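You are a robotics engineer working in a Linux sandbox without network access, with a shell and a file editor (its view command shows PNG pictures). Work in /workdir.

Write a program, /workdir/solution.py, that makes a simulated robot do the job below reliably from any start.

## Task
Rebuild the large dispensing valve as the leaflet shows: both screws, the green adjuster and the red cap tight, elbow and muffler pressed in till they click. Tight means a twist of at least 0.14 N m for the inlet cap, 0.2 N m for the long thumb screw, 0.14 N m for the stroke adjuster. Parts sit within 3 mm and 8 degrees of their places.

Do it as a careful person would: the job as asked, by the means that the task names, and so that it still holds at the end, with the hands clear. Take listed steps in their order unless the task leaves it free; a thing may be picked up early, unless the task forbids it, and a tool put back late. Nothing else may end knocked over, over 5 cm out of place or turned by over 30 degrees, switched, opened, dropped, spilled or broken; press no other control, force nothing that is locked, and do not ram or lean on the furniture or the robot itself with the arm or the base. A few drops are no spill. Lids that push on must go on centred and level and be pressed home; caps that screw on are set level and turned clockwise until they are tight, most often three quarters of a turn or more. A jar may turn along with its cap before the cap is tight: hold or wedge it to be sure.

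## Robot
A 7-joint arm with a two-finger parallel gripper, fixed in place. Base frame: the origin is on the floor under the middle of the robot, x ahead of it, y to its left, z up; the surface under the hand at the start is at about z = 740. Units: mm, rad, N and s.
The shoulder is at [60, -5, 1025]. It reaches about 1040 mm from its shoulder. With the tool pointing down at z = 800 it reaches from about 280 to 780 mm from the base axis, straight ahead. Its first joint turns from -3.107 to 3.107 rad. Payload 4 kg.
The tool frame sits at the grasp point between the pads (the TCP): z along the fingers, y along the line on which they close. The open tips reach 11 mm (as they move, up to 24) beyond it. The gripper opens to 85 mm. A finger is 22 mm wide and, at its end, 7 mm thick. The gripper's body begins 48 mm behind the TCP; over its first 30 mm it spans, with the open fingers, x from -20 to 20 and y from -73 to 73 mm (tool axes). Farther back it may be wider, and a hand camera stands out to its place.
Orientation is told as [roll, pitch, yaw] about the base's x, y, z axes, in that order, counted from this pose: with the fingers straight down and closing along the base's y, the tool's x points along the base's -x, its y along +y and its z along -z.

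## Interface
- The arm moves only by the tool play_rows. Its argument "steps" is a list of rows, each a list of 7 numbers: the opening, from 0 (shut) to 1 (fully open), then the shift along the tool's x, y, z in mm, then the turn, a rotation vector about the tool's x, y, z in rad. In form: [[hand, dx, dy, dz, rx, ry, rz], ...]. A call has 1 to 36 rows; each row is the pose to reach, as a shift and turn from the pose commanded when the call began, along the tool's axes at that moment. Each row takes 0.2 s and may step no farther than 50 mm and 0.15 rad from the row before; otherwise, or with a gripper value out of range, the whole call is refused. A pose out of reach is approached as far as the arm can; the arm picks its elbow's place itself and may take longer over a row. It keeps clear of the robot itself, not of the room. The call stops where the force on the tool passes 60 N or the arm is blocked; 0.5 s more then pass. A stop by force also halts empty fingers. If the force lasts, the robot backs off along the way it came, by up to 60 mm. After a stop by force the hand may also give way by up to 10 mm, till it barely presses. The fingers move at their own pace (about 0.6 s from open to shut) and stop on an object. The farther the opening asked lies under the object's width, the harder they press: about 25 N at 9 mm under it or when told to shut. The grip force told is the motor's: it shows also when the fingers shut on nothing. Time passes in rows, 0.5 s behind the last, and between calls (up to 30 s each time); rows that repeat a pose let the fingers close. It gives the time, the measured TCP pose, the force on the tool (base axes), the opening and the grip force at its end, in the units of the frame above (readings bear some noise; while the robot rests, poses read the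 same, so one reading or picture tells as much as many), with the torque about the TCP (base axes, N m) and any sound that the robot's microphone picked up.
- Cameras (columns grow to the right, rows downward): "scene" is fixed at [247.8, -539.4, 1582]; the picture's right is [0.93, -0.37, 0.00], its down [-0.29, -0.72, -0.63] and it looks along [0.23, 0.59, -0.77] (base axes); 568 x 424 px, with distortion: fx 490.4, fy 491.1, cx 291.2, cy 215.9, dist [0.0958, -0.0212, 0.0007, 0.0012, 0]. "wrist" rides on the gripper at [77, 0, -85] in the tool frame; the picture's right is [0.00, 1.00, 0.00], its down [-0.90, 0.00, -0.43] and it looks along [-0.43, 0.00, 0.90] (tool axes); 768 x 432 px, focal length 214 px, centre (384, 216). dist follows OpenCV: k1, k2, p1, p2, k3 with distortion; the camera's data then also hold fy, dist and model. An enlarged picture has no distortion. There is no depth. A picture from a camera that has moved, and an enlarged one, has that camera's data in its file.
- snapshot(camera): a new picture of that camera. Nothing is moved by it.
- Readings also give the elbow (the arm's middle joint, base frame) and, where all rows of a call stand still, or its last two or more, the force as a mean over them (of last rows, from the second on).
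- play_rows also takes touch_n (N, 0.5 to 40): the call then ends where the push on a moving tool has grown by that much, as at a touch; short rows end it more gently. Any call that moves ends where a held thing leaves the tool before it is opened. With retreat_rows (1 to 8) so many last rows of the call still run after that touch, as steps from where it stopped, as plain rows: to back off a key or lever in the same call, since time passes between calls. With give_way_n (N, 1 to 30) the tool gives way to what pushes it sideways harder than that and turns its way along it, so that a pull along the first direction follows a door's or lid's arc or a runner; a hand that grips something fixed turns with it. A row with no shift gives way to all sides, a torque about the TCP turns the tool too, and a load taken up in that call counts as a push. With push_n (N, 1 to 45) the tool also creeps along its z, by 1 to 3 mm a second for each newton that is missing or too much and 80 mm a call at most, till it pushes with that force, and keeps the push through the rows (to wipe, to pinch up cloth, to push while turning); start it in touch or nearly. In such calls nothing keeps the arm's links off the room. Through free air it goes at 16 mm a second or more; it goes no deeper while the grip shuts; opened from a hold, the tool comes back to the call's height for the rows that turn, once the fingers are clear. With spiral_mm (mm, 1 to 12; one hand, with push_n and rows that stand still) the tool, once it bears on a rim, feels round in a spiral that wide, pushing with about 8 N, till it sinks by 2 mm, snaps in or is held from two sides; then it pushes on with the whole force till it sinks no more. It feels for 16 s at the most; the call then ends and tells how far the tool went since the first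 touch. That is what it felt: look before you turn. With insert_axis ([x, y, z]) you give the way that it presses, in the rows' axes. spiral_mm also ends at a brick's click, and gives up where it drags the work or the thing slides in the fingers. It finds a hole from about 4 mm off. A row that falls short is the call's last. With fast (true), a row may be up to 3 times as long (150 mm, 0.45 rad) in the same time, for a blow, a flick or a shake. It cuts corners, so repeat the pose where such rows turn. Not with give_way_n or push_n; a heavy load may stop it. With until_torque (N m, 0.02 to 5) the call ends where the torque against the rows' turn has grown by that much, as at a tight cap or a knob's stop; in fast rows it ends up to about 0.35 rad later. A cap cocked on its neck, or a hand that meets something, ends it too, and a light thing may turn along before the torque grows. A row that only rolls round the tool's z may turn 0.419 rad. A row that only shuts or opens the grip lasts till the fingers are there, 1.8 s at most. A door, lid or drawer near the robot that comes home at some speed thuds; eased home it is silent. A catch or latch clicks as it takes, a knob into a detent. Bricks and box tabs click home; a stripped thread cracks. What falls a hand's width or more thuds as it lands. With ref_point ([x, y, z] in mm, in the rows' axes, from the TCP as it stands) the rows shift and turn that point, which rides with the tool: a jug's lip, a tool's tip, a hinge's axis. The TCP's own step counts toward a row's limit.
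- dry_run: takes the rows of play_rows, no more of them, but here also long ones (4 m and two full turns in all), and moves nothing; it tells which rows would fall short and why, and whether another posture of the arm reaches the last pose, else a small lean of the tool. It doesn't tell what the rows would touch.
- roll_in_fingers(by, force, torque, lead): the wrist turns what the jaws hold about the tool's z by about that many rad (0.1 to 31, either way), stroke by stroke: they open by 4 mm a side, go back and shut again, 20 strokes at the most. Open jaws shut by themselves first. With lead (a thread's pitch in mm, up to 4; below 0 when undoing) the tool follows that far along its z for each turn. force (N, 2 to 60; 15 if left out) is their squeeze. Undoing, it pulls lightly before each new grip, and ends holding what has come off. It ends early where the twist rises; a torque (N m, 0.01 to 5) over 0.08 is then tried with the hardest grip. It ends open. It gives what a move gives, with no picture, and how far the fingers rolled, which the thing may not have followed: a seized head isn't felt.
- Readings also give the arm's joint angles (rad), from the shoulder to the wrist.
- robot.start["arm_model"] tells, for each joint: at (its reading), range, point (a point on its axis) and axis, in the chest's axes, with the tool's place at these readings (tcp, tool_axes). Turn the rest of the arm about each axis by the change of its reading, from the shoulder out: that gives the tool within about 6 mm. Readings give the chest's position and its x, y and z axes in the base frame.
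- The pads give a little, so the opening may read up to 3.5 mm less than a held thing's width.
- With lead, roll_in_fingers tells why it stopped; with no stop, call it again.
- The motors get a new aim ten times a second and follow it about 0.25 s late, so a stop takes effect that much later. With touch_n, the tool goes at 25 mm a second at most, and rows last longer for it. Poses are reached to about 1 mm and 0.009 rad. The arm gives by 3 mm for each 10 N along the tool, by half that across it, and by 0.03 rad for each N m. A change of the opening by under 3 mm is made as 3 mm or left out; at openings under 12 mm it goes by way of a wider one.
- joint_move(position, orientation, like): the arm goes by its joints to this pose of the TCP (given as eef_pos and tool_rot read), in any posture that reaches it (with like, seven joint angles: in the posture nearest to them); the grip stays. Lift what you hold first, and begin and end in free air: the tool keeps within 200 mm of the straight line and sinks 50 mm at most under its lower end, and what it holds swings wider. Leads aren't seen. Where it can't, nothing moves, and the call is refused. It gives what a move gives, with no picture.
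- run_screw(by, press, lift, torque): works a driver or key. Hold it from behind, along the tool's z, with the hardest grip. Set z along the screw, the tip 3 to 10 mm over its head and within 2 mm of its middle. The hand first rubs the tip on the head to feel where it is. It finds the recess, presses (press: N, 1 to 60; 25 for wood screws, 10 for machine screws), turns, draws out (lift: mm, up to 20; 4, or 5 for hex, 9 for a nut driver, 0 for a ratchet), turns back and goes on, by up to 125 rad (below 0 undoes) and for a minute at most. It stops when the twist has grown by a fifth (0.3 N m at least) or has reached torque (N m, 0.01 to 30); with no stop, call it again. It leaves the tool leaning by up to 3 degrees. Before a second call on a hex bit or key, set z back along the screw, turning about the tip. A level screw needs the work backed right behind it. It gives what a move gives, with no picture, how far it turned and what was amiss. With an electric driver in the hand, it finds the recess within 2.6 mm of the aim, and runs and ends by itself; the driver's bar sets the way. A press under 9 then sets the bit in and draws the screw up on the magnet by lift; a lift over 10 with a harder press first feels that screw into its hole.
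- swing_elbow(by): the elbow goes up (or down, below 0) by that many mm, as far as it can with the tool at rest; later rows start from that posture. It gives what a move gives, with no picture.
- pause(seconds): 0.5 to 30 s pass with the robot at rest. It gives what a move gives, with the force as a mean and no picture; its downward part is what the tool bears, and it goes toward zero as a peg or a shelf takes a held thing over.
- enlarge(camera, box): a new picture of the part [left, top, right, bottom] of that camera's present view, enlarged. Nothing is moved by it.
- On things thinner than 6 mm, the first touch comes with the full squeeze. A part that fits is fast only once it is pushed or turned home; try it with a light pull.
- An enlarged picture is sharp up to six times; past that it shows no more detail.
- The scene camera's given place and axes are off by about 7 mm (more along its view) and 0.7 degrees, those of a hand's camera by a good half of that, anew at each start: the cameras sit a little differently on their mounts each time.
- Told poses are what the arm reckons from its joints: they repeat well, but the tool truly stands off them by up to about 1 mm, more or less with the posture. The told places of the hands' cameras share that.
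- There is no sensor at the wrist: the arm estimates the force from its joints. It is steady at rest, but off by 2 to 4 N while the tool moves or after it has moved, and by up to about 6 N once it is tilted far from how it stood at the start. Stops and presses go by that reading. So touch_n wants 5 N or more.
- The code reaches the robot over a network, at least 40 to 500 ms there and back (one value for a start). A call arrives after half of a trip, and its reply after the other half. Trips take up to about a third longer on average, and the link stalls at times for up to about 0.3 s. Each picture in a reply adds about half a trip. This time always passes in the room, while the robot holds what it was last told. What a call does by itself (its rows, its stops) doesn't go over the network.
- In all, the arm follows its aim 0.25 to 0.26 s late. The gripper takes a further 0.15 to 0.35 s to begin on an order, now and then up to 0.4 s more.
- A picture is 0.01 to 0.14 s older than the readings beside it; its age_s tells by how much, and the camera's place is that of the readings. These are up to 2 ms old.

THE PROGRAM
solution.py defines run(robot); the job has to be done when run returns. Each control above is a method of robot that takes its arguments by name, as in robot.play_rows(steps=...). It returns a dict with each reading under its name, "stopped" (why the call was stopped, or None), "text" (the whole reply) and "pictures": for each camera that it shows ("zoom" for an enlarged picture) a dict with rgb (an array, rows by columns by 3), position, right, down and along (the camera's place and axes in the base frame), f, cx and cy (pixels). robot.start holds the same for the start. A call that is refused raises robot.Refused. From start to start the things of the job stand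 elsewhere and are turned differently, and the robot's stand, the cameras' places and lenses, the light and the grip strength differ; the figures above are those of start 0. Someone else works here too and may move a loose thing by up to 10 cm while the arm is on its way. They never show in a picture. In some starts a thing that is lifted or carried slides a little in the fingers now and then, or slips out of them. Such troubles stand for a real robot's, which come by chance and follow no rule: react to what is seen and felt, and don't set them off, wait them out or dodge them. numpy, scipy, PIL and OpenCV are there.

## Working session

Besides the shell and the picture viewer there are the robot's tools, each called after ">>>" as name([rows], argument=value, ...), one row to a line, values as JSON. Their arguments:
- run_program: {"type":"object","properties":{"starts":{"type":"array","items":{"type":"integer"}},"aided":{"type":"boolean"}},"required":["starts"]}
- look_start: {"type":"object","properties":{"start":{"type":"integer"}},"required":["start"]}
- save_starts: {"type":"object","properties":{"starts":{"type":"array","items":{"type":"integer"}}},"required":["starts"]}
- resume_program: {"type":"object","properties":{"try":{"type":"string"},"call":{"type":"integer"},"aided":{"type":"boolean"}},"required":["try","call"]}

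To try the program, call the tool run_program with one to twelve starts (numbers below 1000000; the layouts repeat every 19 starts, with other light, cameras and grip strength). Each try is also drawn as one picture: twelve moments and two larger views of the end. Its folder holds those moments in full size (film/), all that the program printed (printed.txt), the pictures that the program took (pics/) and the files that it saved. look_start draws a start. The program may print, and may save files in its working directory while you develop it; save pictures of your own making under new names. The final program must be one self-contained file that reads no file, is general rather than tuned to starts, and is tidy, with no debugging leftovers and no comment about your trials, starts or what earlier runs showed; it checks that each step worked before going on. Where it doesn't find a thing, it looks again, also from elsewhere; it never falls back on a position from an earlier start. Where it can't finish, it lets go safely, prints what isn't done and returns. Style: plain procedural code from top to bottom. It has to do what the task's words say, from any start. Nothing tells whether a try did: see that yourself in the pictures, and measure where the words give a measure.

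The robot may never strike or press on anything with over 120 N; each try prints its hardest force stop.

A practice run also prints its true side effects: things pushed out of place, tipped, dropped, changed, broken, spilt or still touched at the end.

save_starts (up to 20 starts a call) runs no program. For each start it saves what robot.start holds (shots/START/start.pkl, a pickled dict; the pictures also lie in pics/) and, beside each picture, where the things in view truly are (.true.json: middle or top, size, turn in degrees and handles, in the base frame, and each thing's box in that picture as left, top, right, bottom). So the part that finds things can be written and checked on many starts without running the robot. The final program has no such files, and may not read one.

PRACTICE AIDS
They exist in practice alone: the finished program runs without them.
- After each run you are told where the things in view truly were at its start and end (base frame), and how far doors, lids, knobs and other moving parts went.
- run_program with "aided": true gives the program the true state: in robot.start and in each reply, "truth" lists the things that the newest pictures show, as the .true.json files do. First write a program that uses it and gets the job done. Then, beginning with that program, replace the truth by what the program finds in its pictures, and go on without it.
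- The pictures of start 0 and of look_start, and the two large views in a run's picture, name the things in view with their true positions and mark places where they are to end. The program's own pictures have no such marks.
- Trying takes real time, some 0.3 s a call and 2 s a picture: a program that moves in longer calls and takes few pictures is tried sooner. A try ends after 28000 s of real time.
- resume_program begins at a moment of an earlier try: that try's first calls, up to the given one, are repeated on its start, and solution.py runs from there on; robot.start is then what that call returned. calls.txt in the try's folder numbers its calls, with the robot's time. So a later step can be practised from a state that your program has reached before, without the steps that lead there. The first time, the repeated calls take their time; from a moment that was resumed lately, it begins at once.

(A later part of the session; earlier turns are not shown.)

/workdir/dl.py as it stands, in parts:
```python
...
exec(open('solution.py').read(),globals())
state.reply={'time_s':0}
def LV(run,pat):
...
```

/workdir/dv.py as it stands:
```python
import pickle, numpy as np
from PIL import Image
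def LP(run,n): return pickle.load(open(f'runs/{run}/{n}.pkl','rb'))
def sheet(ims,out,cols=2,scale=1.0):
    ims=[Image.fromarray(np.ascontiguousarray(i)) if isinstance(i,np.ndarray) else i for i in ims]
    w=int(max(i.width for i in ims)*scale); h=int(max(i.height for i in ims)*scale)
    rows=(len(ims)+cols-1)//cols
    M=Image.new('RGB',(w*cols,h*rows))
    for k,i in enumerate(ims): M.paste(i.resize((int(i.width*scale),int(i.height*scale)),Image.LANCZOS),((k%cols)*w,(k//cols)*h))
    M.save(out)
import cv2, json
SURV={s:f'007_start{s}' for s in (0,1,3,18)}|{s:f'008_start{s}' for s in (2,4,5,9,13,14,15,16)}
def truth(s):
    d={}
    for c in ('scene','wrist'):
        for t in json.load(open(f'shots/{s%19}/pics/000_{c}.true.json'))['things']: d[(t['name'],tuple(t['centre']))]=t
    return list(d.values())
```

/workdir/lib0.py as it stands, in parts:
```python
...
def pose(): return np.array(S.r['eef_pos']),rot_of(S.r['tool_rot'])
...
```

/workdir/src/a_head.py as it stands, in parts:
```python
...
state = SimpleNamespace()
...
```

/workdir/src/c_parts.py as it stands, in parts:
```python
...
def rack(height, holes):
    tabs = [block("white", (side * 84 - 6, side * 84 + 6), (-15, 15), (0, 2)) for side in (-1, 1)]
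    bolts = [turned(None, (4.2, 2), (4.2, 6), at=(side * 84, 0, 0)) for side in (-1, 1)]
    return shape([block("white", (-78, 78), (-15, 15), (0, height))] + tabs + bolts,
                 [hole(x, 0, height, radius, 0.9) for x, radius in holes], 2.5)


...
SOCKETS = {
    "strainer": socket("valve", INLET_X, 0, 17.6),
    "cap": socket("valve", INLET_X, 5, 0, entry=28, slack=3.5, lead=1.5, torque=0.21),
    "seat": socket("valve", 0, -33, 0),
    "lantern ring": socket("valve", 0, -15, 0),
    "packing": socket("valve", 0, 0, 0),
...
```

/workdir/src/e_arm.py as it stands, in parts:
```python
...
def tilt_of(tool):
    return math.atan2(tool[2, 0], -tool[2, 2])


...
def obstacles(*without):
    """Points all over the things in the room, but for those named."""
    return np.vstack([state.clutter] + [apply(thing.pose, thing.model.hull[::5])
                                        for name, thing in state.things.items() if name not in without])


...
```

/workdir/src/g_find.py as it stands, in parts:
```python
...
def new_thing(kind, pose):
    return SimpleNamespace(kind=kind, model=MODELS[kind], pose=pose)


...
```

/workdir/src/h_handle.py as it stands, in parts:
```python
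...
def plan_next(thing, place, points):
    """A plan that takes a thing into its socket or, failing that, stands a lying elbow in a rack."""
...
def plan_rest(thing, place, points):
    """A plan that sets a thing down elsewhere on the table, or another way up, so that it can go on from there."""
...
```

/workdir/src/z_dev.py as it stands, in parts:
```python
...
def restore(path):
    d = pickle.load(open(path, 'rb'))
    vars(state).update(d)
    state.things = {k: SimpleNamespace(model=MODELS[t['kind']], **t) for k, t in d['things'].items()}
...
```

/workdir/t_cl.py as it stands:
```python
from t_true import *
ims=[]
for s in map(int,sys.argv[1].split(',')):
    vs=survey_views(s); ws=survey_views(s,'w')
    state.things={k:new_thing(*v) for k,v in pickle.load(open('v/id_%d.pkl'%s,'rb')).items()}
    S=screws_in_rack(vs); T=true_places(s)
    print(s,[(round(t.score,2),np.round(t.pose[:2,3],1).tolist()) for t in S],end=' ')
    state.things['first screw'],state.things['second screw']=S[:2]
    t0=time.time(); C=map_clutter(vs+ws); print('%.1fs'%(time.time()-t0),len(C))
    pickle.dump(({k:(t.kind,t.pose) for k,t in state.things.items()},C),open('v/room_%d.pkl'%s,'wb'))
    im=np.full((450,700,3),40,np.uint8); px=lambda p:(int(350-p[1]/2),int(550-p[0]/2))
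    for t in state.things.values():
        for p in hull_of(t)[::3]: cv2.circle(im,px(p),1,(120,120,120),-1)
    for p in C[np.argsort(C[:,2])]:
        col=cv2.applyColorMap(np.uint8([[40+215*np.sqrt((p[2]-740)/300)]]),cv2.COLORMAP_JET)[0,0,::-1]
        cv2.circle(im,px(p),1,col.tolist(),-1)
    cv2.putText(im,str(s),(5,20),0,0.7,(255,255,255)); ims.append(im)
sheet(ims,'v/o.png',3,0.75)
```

View /workdir/v/o.png

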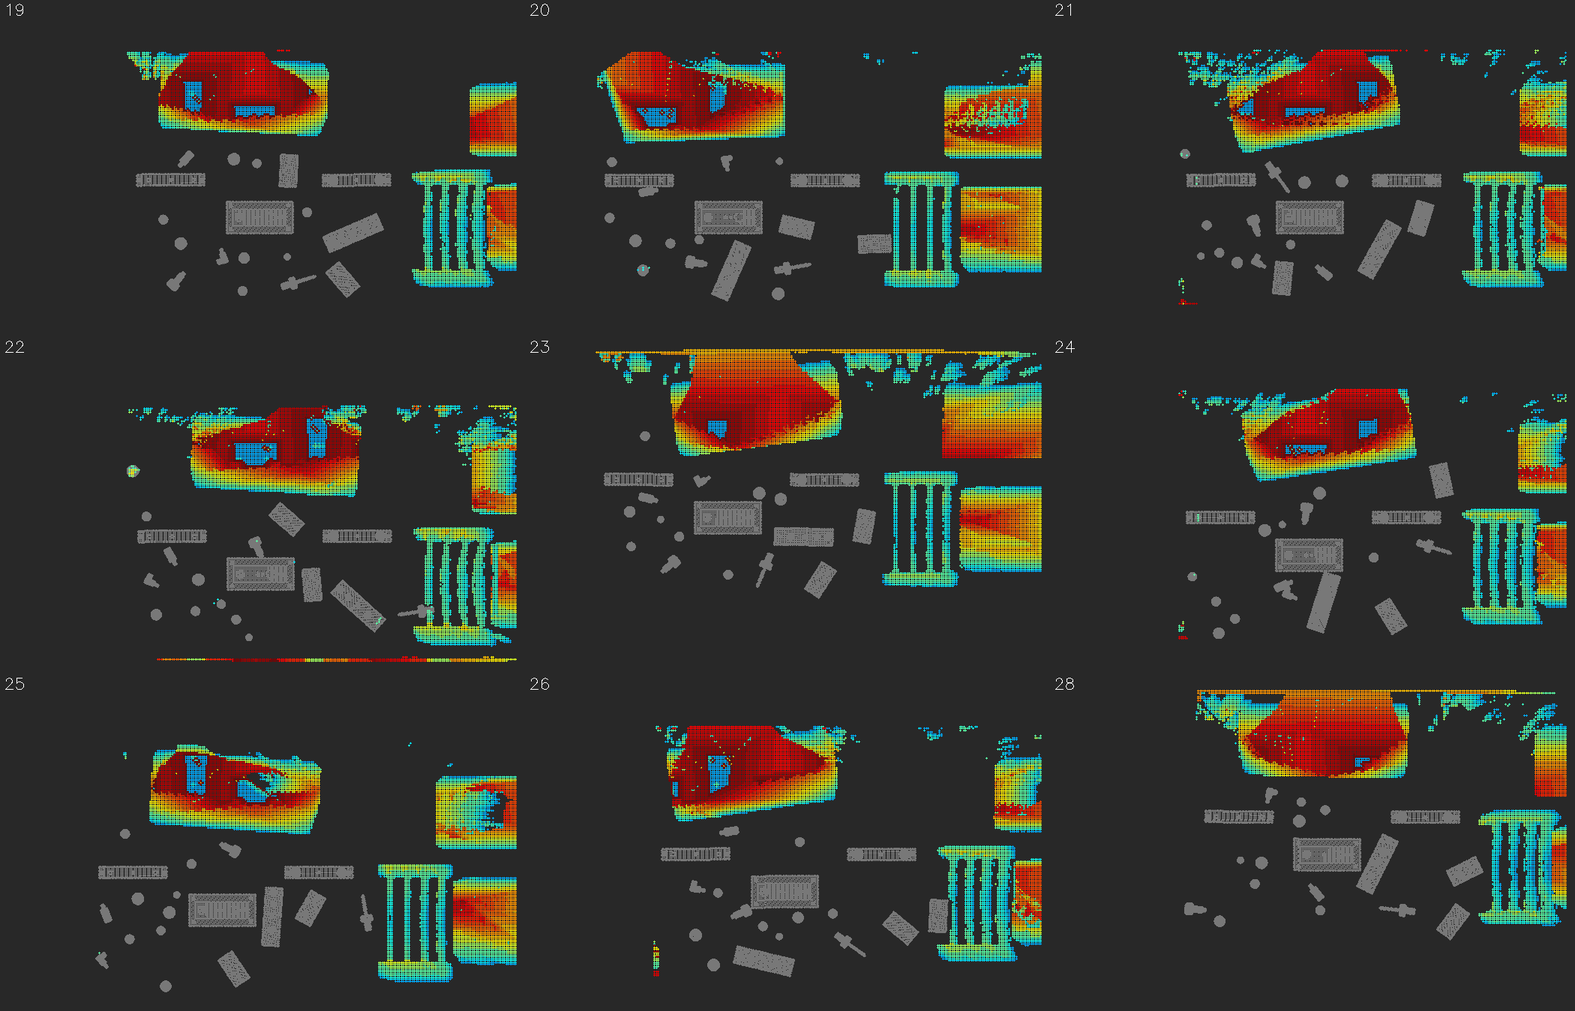

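```bash
cd /workdir; sed -i "s/^state.reply={'time_s':0}/state.reply={'time_s':0,'gripper_width':85}; state.held=None; state.failed=[]; state.done=[]; note=lambda *a:None/" dl.py
cat > t_plan.py <<'E'
from dl import *
import time
def load_room(a):
    if os.path.exists('v/room_%s.pkl'%a):
        T,C=pickle.load(open('v/room_%s.pkl'%a,'rb')); state.things={k:new_thing(*v) for k,v in T.items()}; state.clutter=C
    else: restore(sorted(glob.glob('runs/*_start%s/ck_*.pkl'%a),key=lambda f:(-int(f[5:8]),f))[0])
if __name__=='__main__':
  for a in sys.argv[1].split(','):
    load_room(a); out=[]; t0=time.time()
    for name,place in SOCKETS.items():
        txt=''
        for k in range(4):
            th=state.things[name]; pts=obstacles(name)
            plan=plan_next(th,place,pts) or plan_rest(th,place,pts)
            if plan is None: txt+=' NONE'; break
            tl=tilt_of(plan.grasp.tool)
            if plan.place is None: th.pose=plan.goal; txt+=' rest(%.2f)'%tl
            elif plan.place is not place: th.pose=state.things[plan.place.host].pose@plan.spot; txt+=' rack(%.2f)'%tl
            else:
                if abs(tl)>0.01 and th.pose[2,2]>.9 or abs(tilt_of(plan.low))>0.95 or txt: txt+=' in(%.2f,%.2f)'%(tl,tilt_of(plan.low))
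                break
        th.pose=state.things[place.host].pose@place.pose
        if txt: out.append(name+txt)
    print(a,'%.0fs'%(time.time()-t0),'; '.join(out),flush=True)
E
export OMP_NUM_THREADS=1 OPENBLAS_NUM_THREADS=1; python3 t_cl.py 19,20,21,22,23,24,25,26,28 | cut -c1-10,80-; python3 t_plan.py 19,20,21,22,23,24,25,26,28
```

```text
19 [(0.61,.2s 6535
20 [(0.59,5s 9365
21 [(0.55,1s 6826
22 [(0.5, .9s 7970
23 [(0.49,4s 7290
24 [(0.56,.3s 6876
25 [(0.37,.8s 8331
26 [(0.59,.4s 7114
28 [(0.47,4.2s 5771
19 5s elbow rest(0.00) in(-0.65,0.92); muffler rest(0.00) in(-0.65,0.92)
20 10s packing rest(0.20) in(0.00,0.00); piston rest(0.00) in(-0.65,0.92); spring rest(-0.20) in(0.00,-0.00); elbow rest(0.35) in(-0.65,0.92); muffler NONE
21 11s cylinder rest(0.35) in(0.00,0.00); piston NONE; spring rest(-0.20) in(0.00,0.00)
22 3s buffer ring rest(0.20) in(0.00,-0.00); piston NONE; adjuster in(-0.35,0.98); muffler NONE
23 14s cap rest(0.20) in(0.00,-0.00); packing rest(0.50) in(0.00,-0.00); buffer ring NONE; piston rest(0.00) in(0.65,-0.92); adjuster in(0.35,-0.98); elbow rest(0.00) in(-0.65,0.92); muffler rest(-0.20) in(-0.65,0.92)
24 4s plate rest(0.20) in(0.00,-0.00); piston NONE; adjuster NONE; elbow NONE
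25 6s piston rest(0.00) in(-0.65,0.92); cover NONE; elbow rest(0.00) in(-0.65,0.92); muffler rest(0.00) in(-0.65,0.92)
26 12s piston rest(0.00) in(-0.65,0.92); cup rest(-0.50) in(0.00,0.00); adjuster rest(-0.35) in(0.35,-0.98); muffler rest(0.00) in(-0.65,0.92)
28 5s cover NONE; first screw in(0.20,0.20); second screw in(0.20,0.20); elbow rest(0.50) in(0.80,-0.77); muffler rest(0.20) in(-0.65,0.92)
```

View /workdir/v/o.png

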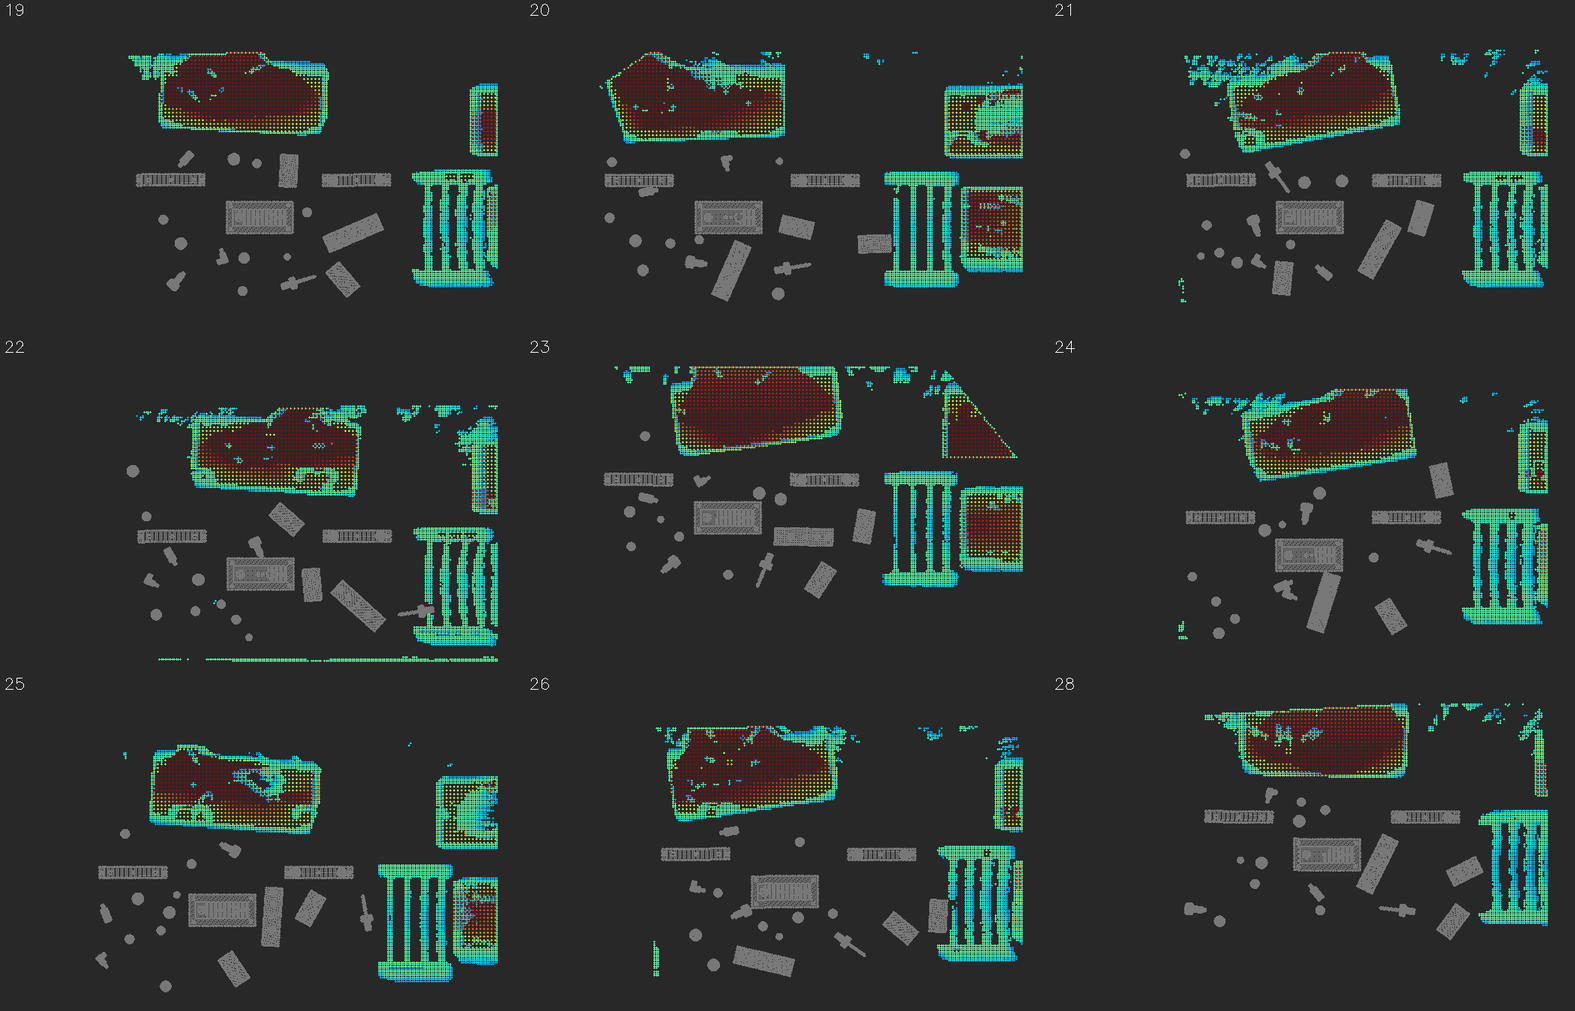

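>>> run_program(starts=[29,30,31,32,33,34,35,36,37])

```text
start 29: the simulator could not run this start; take another

start 30: the simulator could not run this start; take another

start 31: the program ran to its end; ended at 162 s after 50 calls; force stops 0; side effects: none; picture: runs/020_start31/film.png
truly, at the start (base frame, mm): carbide seat middle [513.0, 146.0, 749.0], turned -102.0 degrees; lantern ring middle [460.0, 75.0, 747.0], turned -25.0 degrees; stem packing middle [617.0, 71.0, 746.0], turned -124.0 degrees; isolator plate middle [404.0, -62.0, 746.0], turned 40.0 degrees; air cylinder middle [411.0, -381.0, 767.0], turned -136.0 degrees; buffer ring middle [630.0, -161.0, 746.0], turned -6.0 degrees; closing spring middle [664.0, -15.0, 753.0], turned 89.0 degrees; spring cup middle [412.0, 188.0, 745.0], turned -173.0 degrees; cylinder cover middle [555.0, -321.0, 755.0], turned 51.0 degrees; inlet strainer middle [599.0, 136.0, 754.0], turned -19.0 degrees; needle piston middle [472.0, -203.0, 754.0], turned -61.0 degrees; inlet cap middle [503.0, 234.0, 755.0], turned 178.0 degrees; long thumb screw middle [668.0, -238.0, 803.0], turned -90.0 degrees; long thumb screw middle [668.0, -362.0, 803.0], turned -90.0 degrees; stroke adjuster middle [615.0, 323.0, 751.0], turned 61.0 degrees; air elbow middle [453.0, 245.0, 746.0], turned -34.0 degrees
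truly, at the end (base frame, mm): carbide seat middle [513.0, 146.0, 749.0], turned -102.0 degrees; lantern ring middle [460.0, 75.0, 747.0], turned -25.0 degrees; stem packing middle [617.0, 71.0, 746.0], turned -124.0 degrees; isolator plate middle [404.0, -62.0, 746.0], turned 40.0 degrees; air cylinder middle [411.0, -381.0, 767.0], turned -136.0 degrees; buffer ring middle [630.0, -161.0, 746.0], turned -6.0 degrees; closing spring middle [664.0, -15.0, 753.0], turned 89.0 degrees; spring cup middle [412.0, 188.0, 745.0], turned -173.0 degrees; cylinder cover middle [555.0, -321.0, 755.0], turned 51.0 degrees; inlet strainer middle [599.0, 136.0, 754.0], turned -19.0 degrees; needle piston middle [472.0, -203.0, 754.0], turned -61.0 degrees; inlet cap middle [503.0, 234.0, 755.0], turned 178.0 degrees; long thumb screw middle [668.0, -238.0, 803.0], turned -90.0 degrees; long thumb screw middle [668.0, -362.0, 803.0], turned -90.0 degrees; stroke adjuster middle [615.0, 323.0, 751.0], turned 61.0 degrees; air elbow middle [453.0, 245.0, 746.0], turned -34.0 degrees
[ 132] stock {'piston': 0.28, 'first screw': 0.23} missing ['second screw']
done 0

start 32: the simulator could not run this start; take another

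start 33: the simulator could not run this start; take another

start 34: the program did not end by itself; ended at 67 s after 42 calls; force stops 0; side effects: none; picture: runs/020_start34/film.png
truly, at the start (base frame, mm): carbide seat middle [663.0, 398.0, 749.0], turned -104.0 degrees; lantern ring middle [626.0, 258.0, 747.0], turned 109.0 degrees; stem packing middle [834.0, 400.0, 746.0], turned 177.0 degrees; isolator plate middle [874.0, -148.0, 746.0], turned 100.0 degrees; air cylinder middle [444.0, 113.0, 767.0], turned 48.0 degrees; buffer ring middle [725.0, 163.0, 746.0], turned -44.0 degrees; closing spring middle [497.0, 359.0, 753.0], turned 102.0 degrees; spring cup middle [455.0, 396.0, 745.0], turned 83.0 degrees; cylinder cover middle [587.0, -134.0, 755.0], turned -76.0 degrees; inlet strainer middle [667.0, 242.0, 754.0], turned -69.0 degrees; needle piston middle [711.0, 115.0, 755.0], turned 42.0 degrees; inlet cap middle [529.0, 234.0, 755.0], turned -171.0 degrees; long thumb screw middle [718.0, -88.0, 803.0], turned -90.0 degrees; long thumb screw middle [718.0, -212.0, 803.0], turned -90.0 degrees; stroke adjuster middle [407.0, 257.0, 751.0], turned -121.0 degrees; air elbow middle [561.0, 13.0, 749.0], turned 145.0 degrees
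truly, at the end (base frame, mm): carbide seat middle [663.0, 398.0, 749.0], turned -104.0 degrees; lantern ring middle [626.0, 258.0, 747.0], turned 109.0 degrees; stem packing middle [834.0, 400.0, 746.0], turned 177.0 degrees; isolator plate middle [874.0, -148.0, 746.0], turned 100.0 degrees; air cylinder middle [444.0, 113.0, 767.0], turned 48.0 degrees; buffer ring middle [725.0, 163.0, 746.0], turned -44.0 degrees; closing spring middle [497.0, 359.0, 753.0], turned 102.0 degrees; spring cup middle [455.0, 396.0, 745.0], turned 83.0 degrees; cylinder cover middle [587.0, -134.0, 755.0], turned -76.0 degrees; inlet strainer middle [667.0, 242.0, 754.0], turned -69.0 degrees; needle piston middle [711.0, 115.0, 755.0], turned 42.0 degrees; inlet cap middle [529.0, 234.0, 755.0], turned -171.0 degrees; long thumb screw middle [718.0, -88.0, 803.0], turned -90.0 degrees; long thumb screw middle [718.0, -212.0, 803.0], turned -90.0 degrees; stroke adjuster middle [407.0, 257.0, 751.0], turned -121.0 degrees; air elbow middle [561.0, 13.0, 749.0], turned 145.0 degrees

start 35: the simulator could not run this start; take another

start 36: the program ran to its end; ended at 140 s after 50 calls; force stops 0; side effects: none; picture: runs/020_start36/film.png
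truly, at the start (base frame, mm): carbide seat middle [411.0, 178.0, 749.0], turned -120.0 degrees; lantern ring middle [534.0, 341.0, 747.0], turned 95.0 degrees; stem packing middle [482.0, 373.0, 746.0], turned 7.0 degrees; isolator plate middle [621.0, 85.0, 746.0], turned -72.0 degrees; air cylinder middle [356.0, -72.0, 767.0], turned 86.0 degrees; buffer ring middle [332.0, 204.0, 746.0], turned 30.0 degrees; closing spring middle [314.0, 414.0, 753.0], turned 4.0 degrees; spring cup middle [312.0, 362.0, 745.0], turned -82.0 degrees; cylinder cover middle [449.0, -152.0, 755.0], turned -115.0 degrees; inlet strainer middle [439.0, 90.0, 754.0], turned -86.0 degrees; needle piston middle [452.0, 5.0, 754.0], turned -62.0 degrees; inlet cap middle [629.0, 210.0, 755.0], turned 14.0 degrees; long thumb screw middle [618.0, -38.0, 803.0], turned -90.0 degrees; long thumb screw middle [618.0, -162.0, 803.0], turned -90.0 degrees; stroke adjuster middle [399.0, 333.0, 751.0], turned -139.0 degrees; air elbow middle [683.0, 371.0, 746.0], turned -15.0 degrees
truly, at the end (base frame, mm): carbide seat middle [411.0, 178.0, 749.0], turned -120.0 degrees; lantern ring middle [534.0, 341.0, 747.0], turned 95.0 degrees; stem packing middle [482.0, 373.0, 746.0], turned 7.0 degrees; isolator plate middle [621.0, 85.0, 746.0], turned -72.0 degrees; air cylinder middle [356.0, -72.0, 767.0], turned 86.0 degrees; buffer ring middle [332.0, 204.0, 746.0], turned 30.0 degrees; closing spring middle [314.0, 414.0, 753.0], turned 4.0 degrees; spring cup middle [312.0, 362.0, 745.0], turned -82.0 degrees; cylinder cover middle [449.0, -152.0, 755.0], turned -115.0 degrees; inlet strainer middle [439.0, 90.0, 754.0], turned -86.0 degrees; needle piston middle [452.0, 5.0, 754.0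], turned -62.0 degrees; inlet cap middle [629.0, 210.0, 755.0], turned 14.0 degrees; long thumb screw middle [618.0, -38.0, 803.0], turned -90.0 degrees; long thumb screw middle [618.0, -162.0, 803.0], turned -90.0 degrees; stroke adjuster middle [399.0, 333.0, 751.0], turned -139.0 degrees; air elbow middle [683.0, 371.0, 746.0], turned -15.0 degrees
[  75] stock {} missing []
done 0

start 37: the program ran to its end; ended at 133 s after 50 calls; force stops 0; side effects: none; picture: runs/020_start37/film.png
truly, at the start (base frame, mm): carbide seat middle [576.0, 172.0, 749.0], turned 172.0 degrees; lantern ring middle [528.0, -56.0, 747.0], turned -120.0 degrees; stem packing middle [552.0, 264.0, 746.0], turned 172.0 degrees; isolator plate middle [544.0, -172.0, 746.0], turned 102.0 degrees; air cylinder middle [559.0, -432.0, 767.0], turned -166.0 degrees; buffer ring middle [592.0, 129.0, 746.0], turned -124.0 degrees; closing spring middle [735.0, 57.0, 753.0], turned -66.0 degrees; spring cup middle [530.0, 54.0, 745.0], turned -41.0 degrees; cylinder cover middle [730.0, -113.0, 755.0], turned -123.0 degrees; inlet strainer middle [538.0, -14.0, 754.0], turned 167.0 degrees; needle piston middle [446.0, -182.0, 754.0], turned 169.0 degrees; inlet cap middle [428.0, -48.0, 755.0], turned -48.0 degrees; long thumb screw middle [718.0, -238.0, 803.0], turned -90.0 degrees; long thumb screw middle [718.0, -362.0, 803.0], turned -90.0 degrees; stroke adjuster middle [630.0, 113.0, 751.0], turned -23.0 degrees; air elbow middle [498.0, 202.0, 746.0], turned 148.0 degrees
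truly, at the end (base frame, mm): carbide seat middle [576.0, 172.0, 749.0], turned 172.0 degrees; lantern ring middle [528.0, -56.0, 747.0], turned -120.0 degrees; stem packing middle [552.0, 264.0, 746.0], turned 172.0 degrees; isolator plate middle [544.0, -172.0, 746.0], turned 102.0 degrees; air cylinder middle [559.0, -432.0, 767.0], turned -166.0 degrees; buffer ring middle [592.0, 129.0, 746.0], turned -124.0 degrees; closing spring middle [735.0, 57.0, 753.0], turned -66.0 degrees; spring cup middle [530.0, 54.0, 745.0], turned -41.0 degrees; cylinder cover middle [730.0, -113.0, 755.0], turned -123.0 degrees; inlet strainer middle [538.0, -14.0, 754.0], turned 167.0 degrees; needle piston middle [446.0, -182.0, 754.0], turned 169.0 degrees; inlet cap middle [428.0, -48.0, 755.0], turned -48.0 degrees; long thumb screw middle [718.0, -238.0, 803.0], turned -90.0 degrees; long thumb screw middle [718.0, -362.0, 803.0], turned -90.0 degrees; stroke adjuster middle [630.0, 113.0, 751.0], turned -23.0 degrees; air elbow middle [498.0, 202.0, 746.0], turned 148.0 degrees
[  68] stock {'tall rack': 0.28} missing []
done 0
```

```bash
cd /workdir; free -m; df -h . /tmp; nproc; wc -l src/*.py; ls runs | tail -20; du -sh runs; cat mk.sh
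```

```text
               total        used        free      shared  buff/cache   available
Mem:            3984         346        3480          13         378        3637
Swap:              0           0           0
Filesystem      Size  Used Avail Use% Mounted on
/dev/vda        252G  2.9G   79G   4% /
/dev/vda        252G  2.9G   79G   4% /
2
   49 src/a_head.py
  123 src/b_shape.py
  126 src/c_parts.py
  161 src/d_fit.py
  207 src/e_arm.py
   87 src/f_look.py
  315 src/g_find.py
  282 src/h_handle.py
  151 src/i_job.py
   53 src/z_dev.py
 1554 total
017_start0
019_start19
019_start20
019_start21
019_start22
019_start23
019_start24
019_start25
019_start26
019_start27
019_start28
020_start29
020_start30
020_start31
020_start32
020_start33
020_start34
020_start35
020_start36
020_start37
1.4G	runs
#!/bin/bash
cd /workdir && cat src/[a-i]_*.py src/z_dev.py $@ > solution.py && python3 -c "import solution"
```

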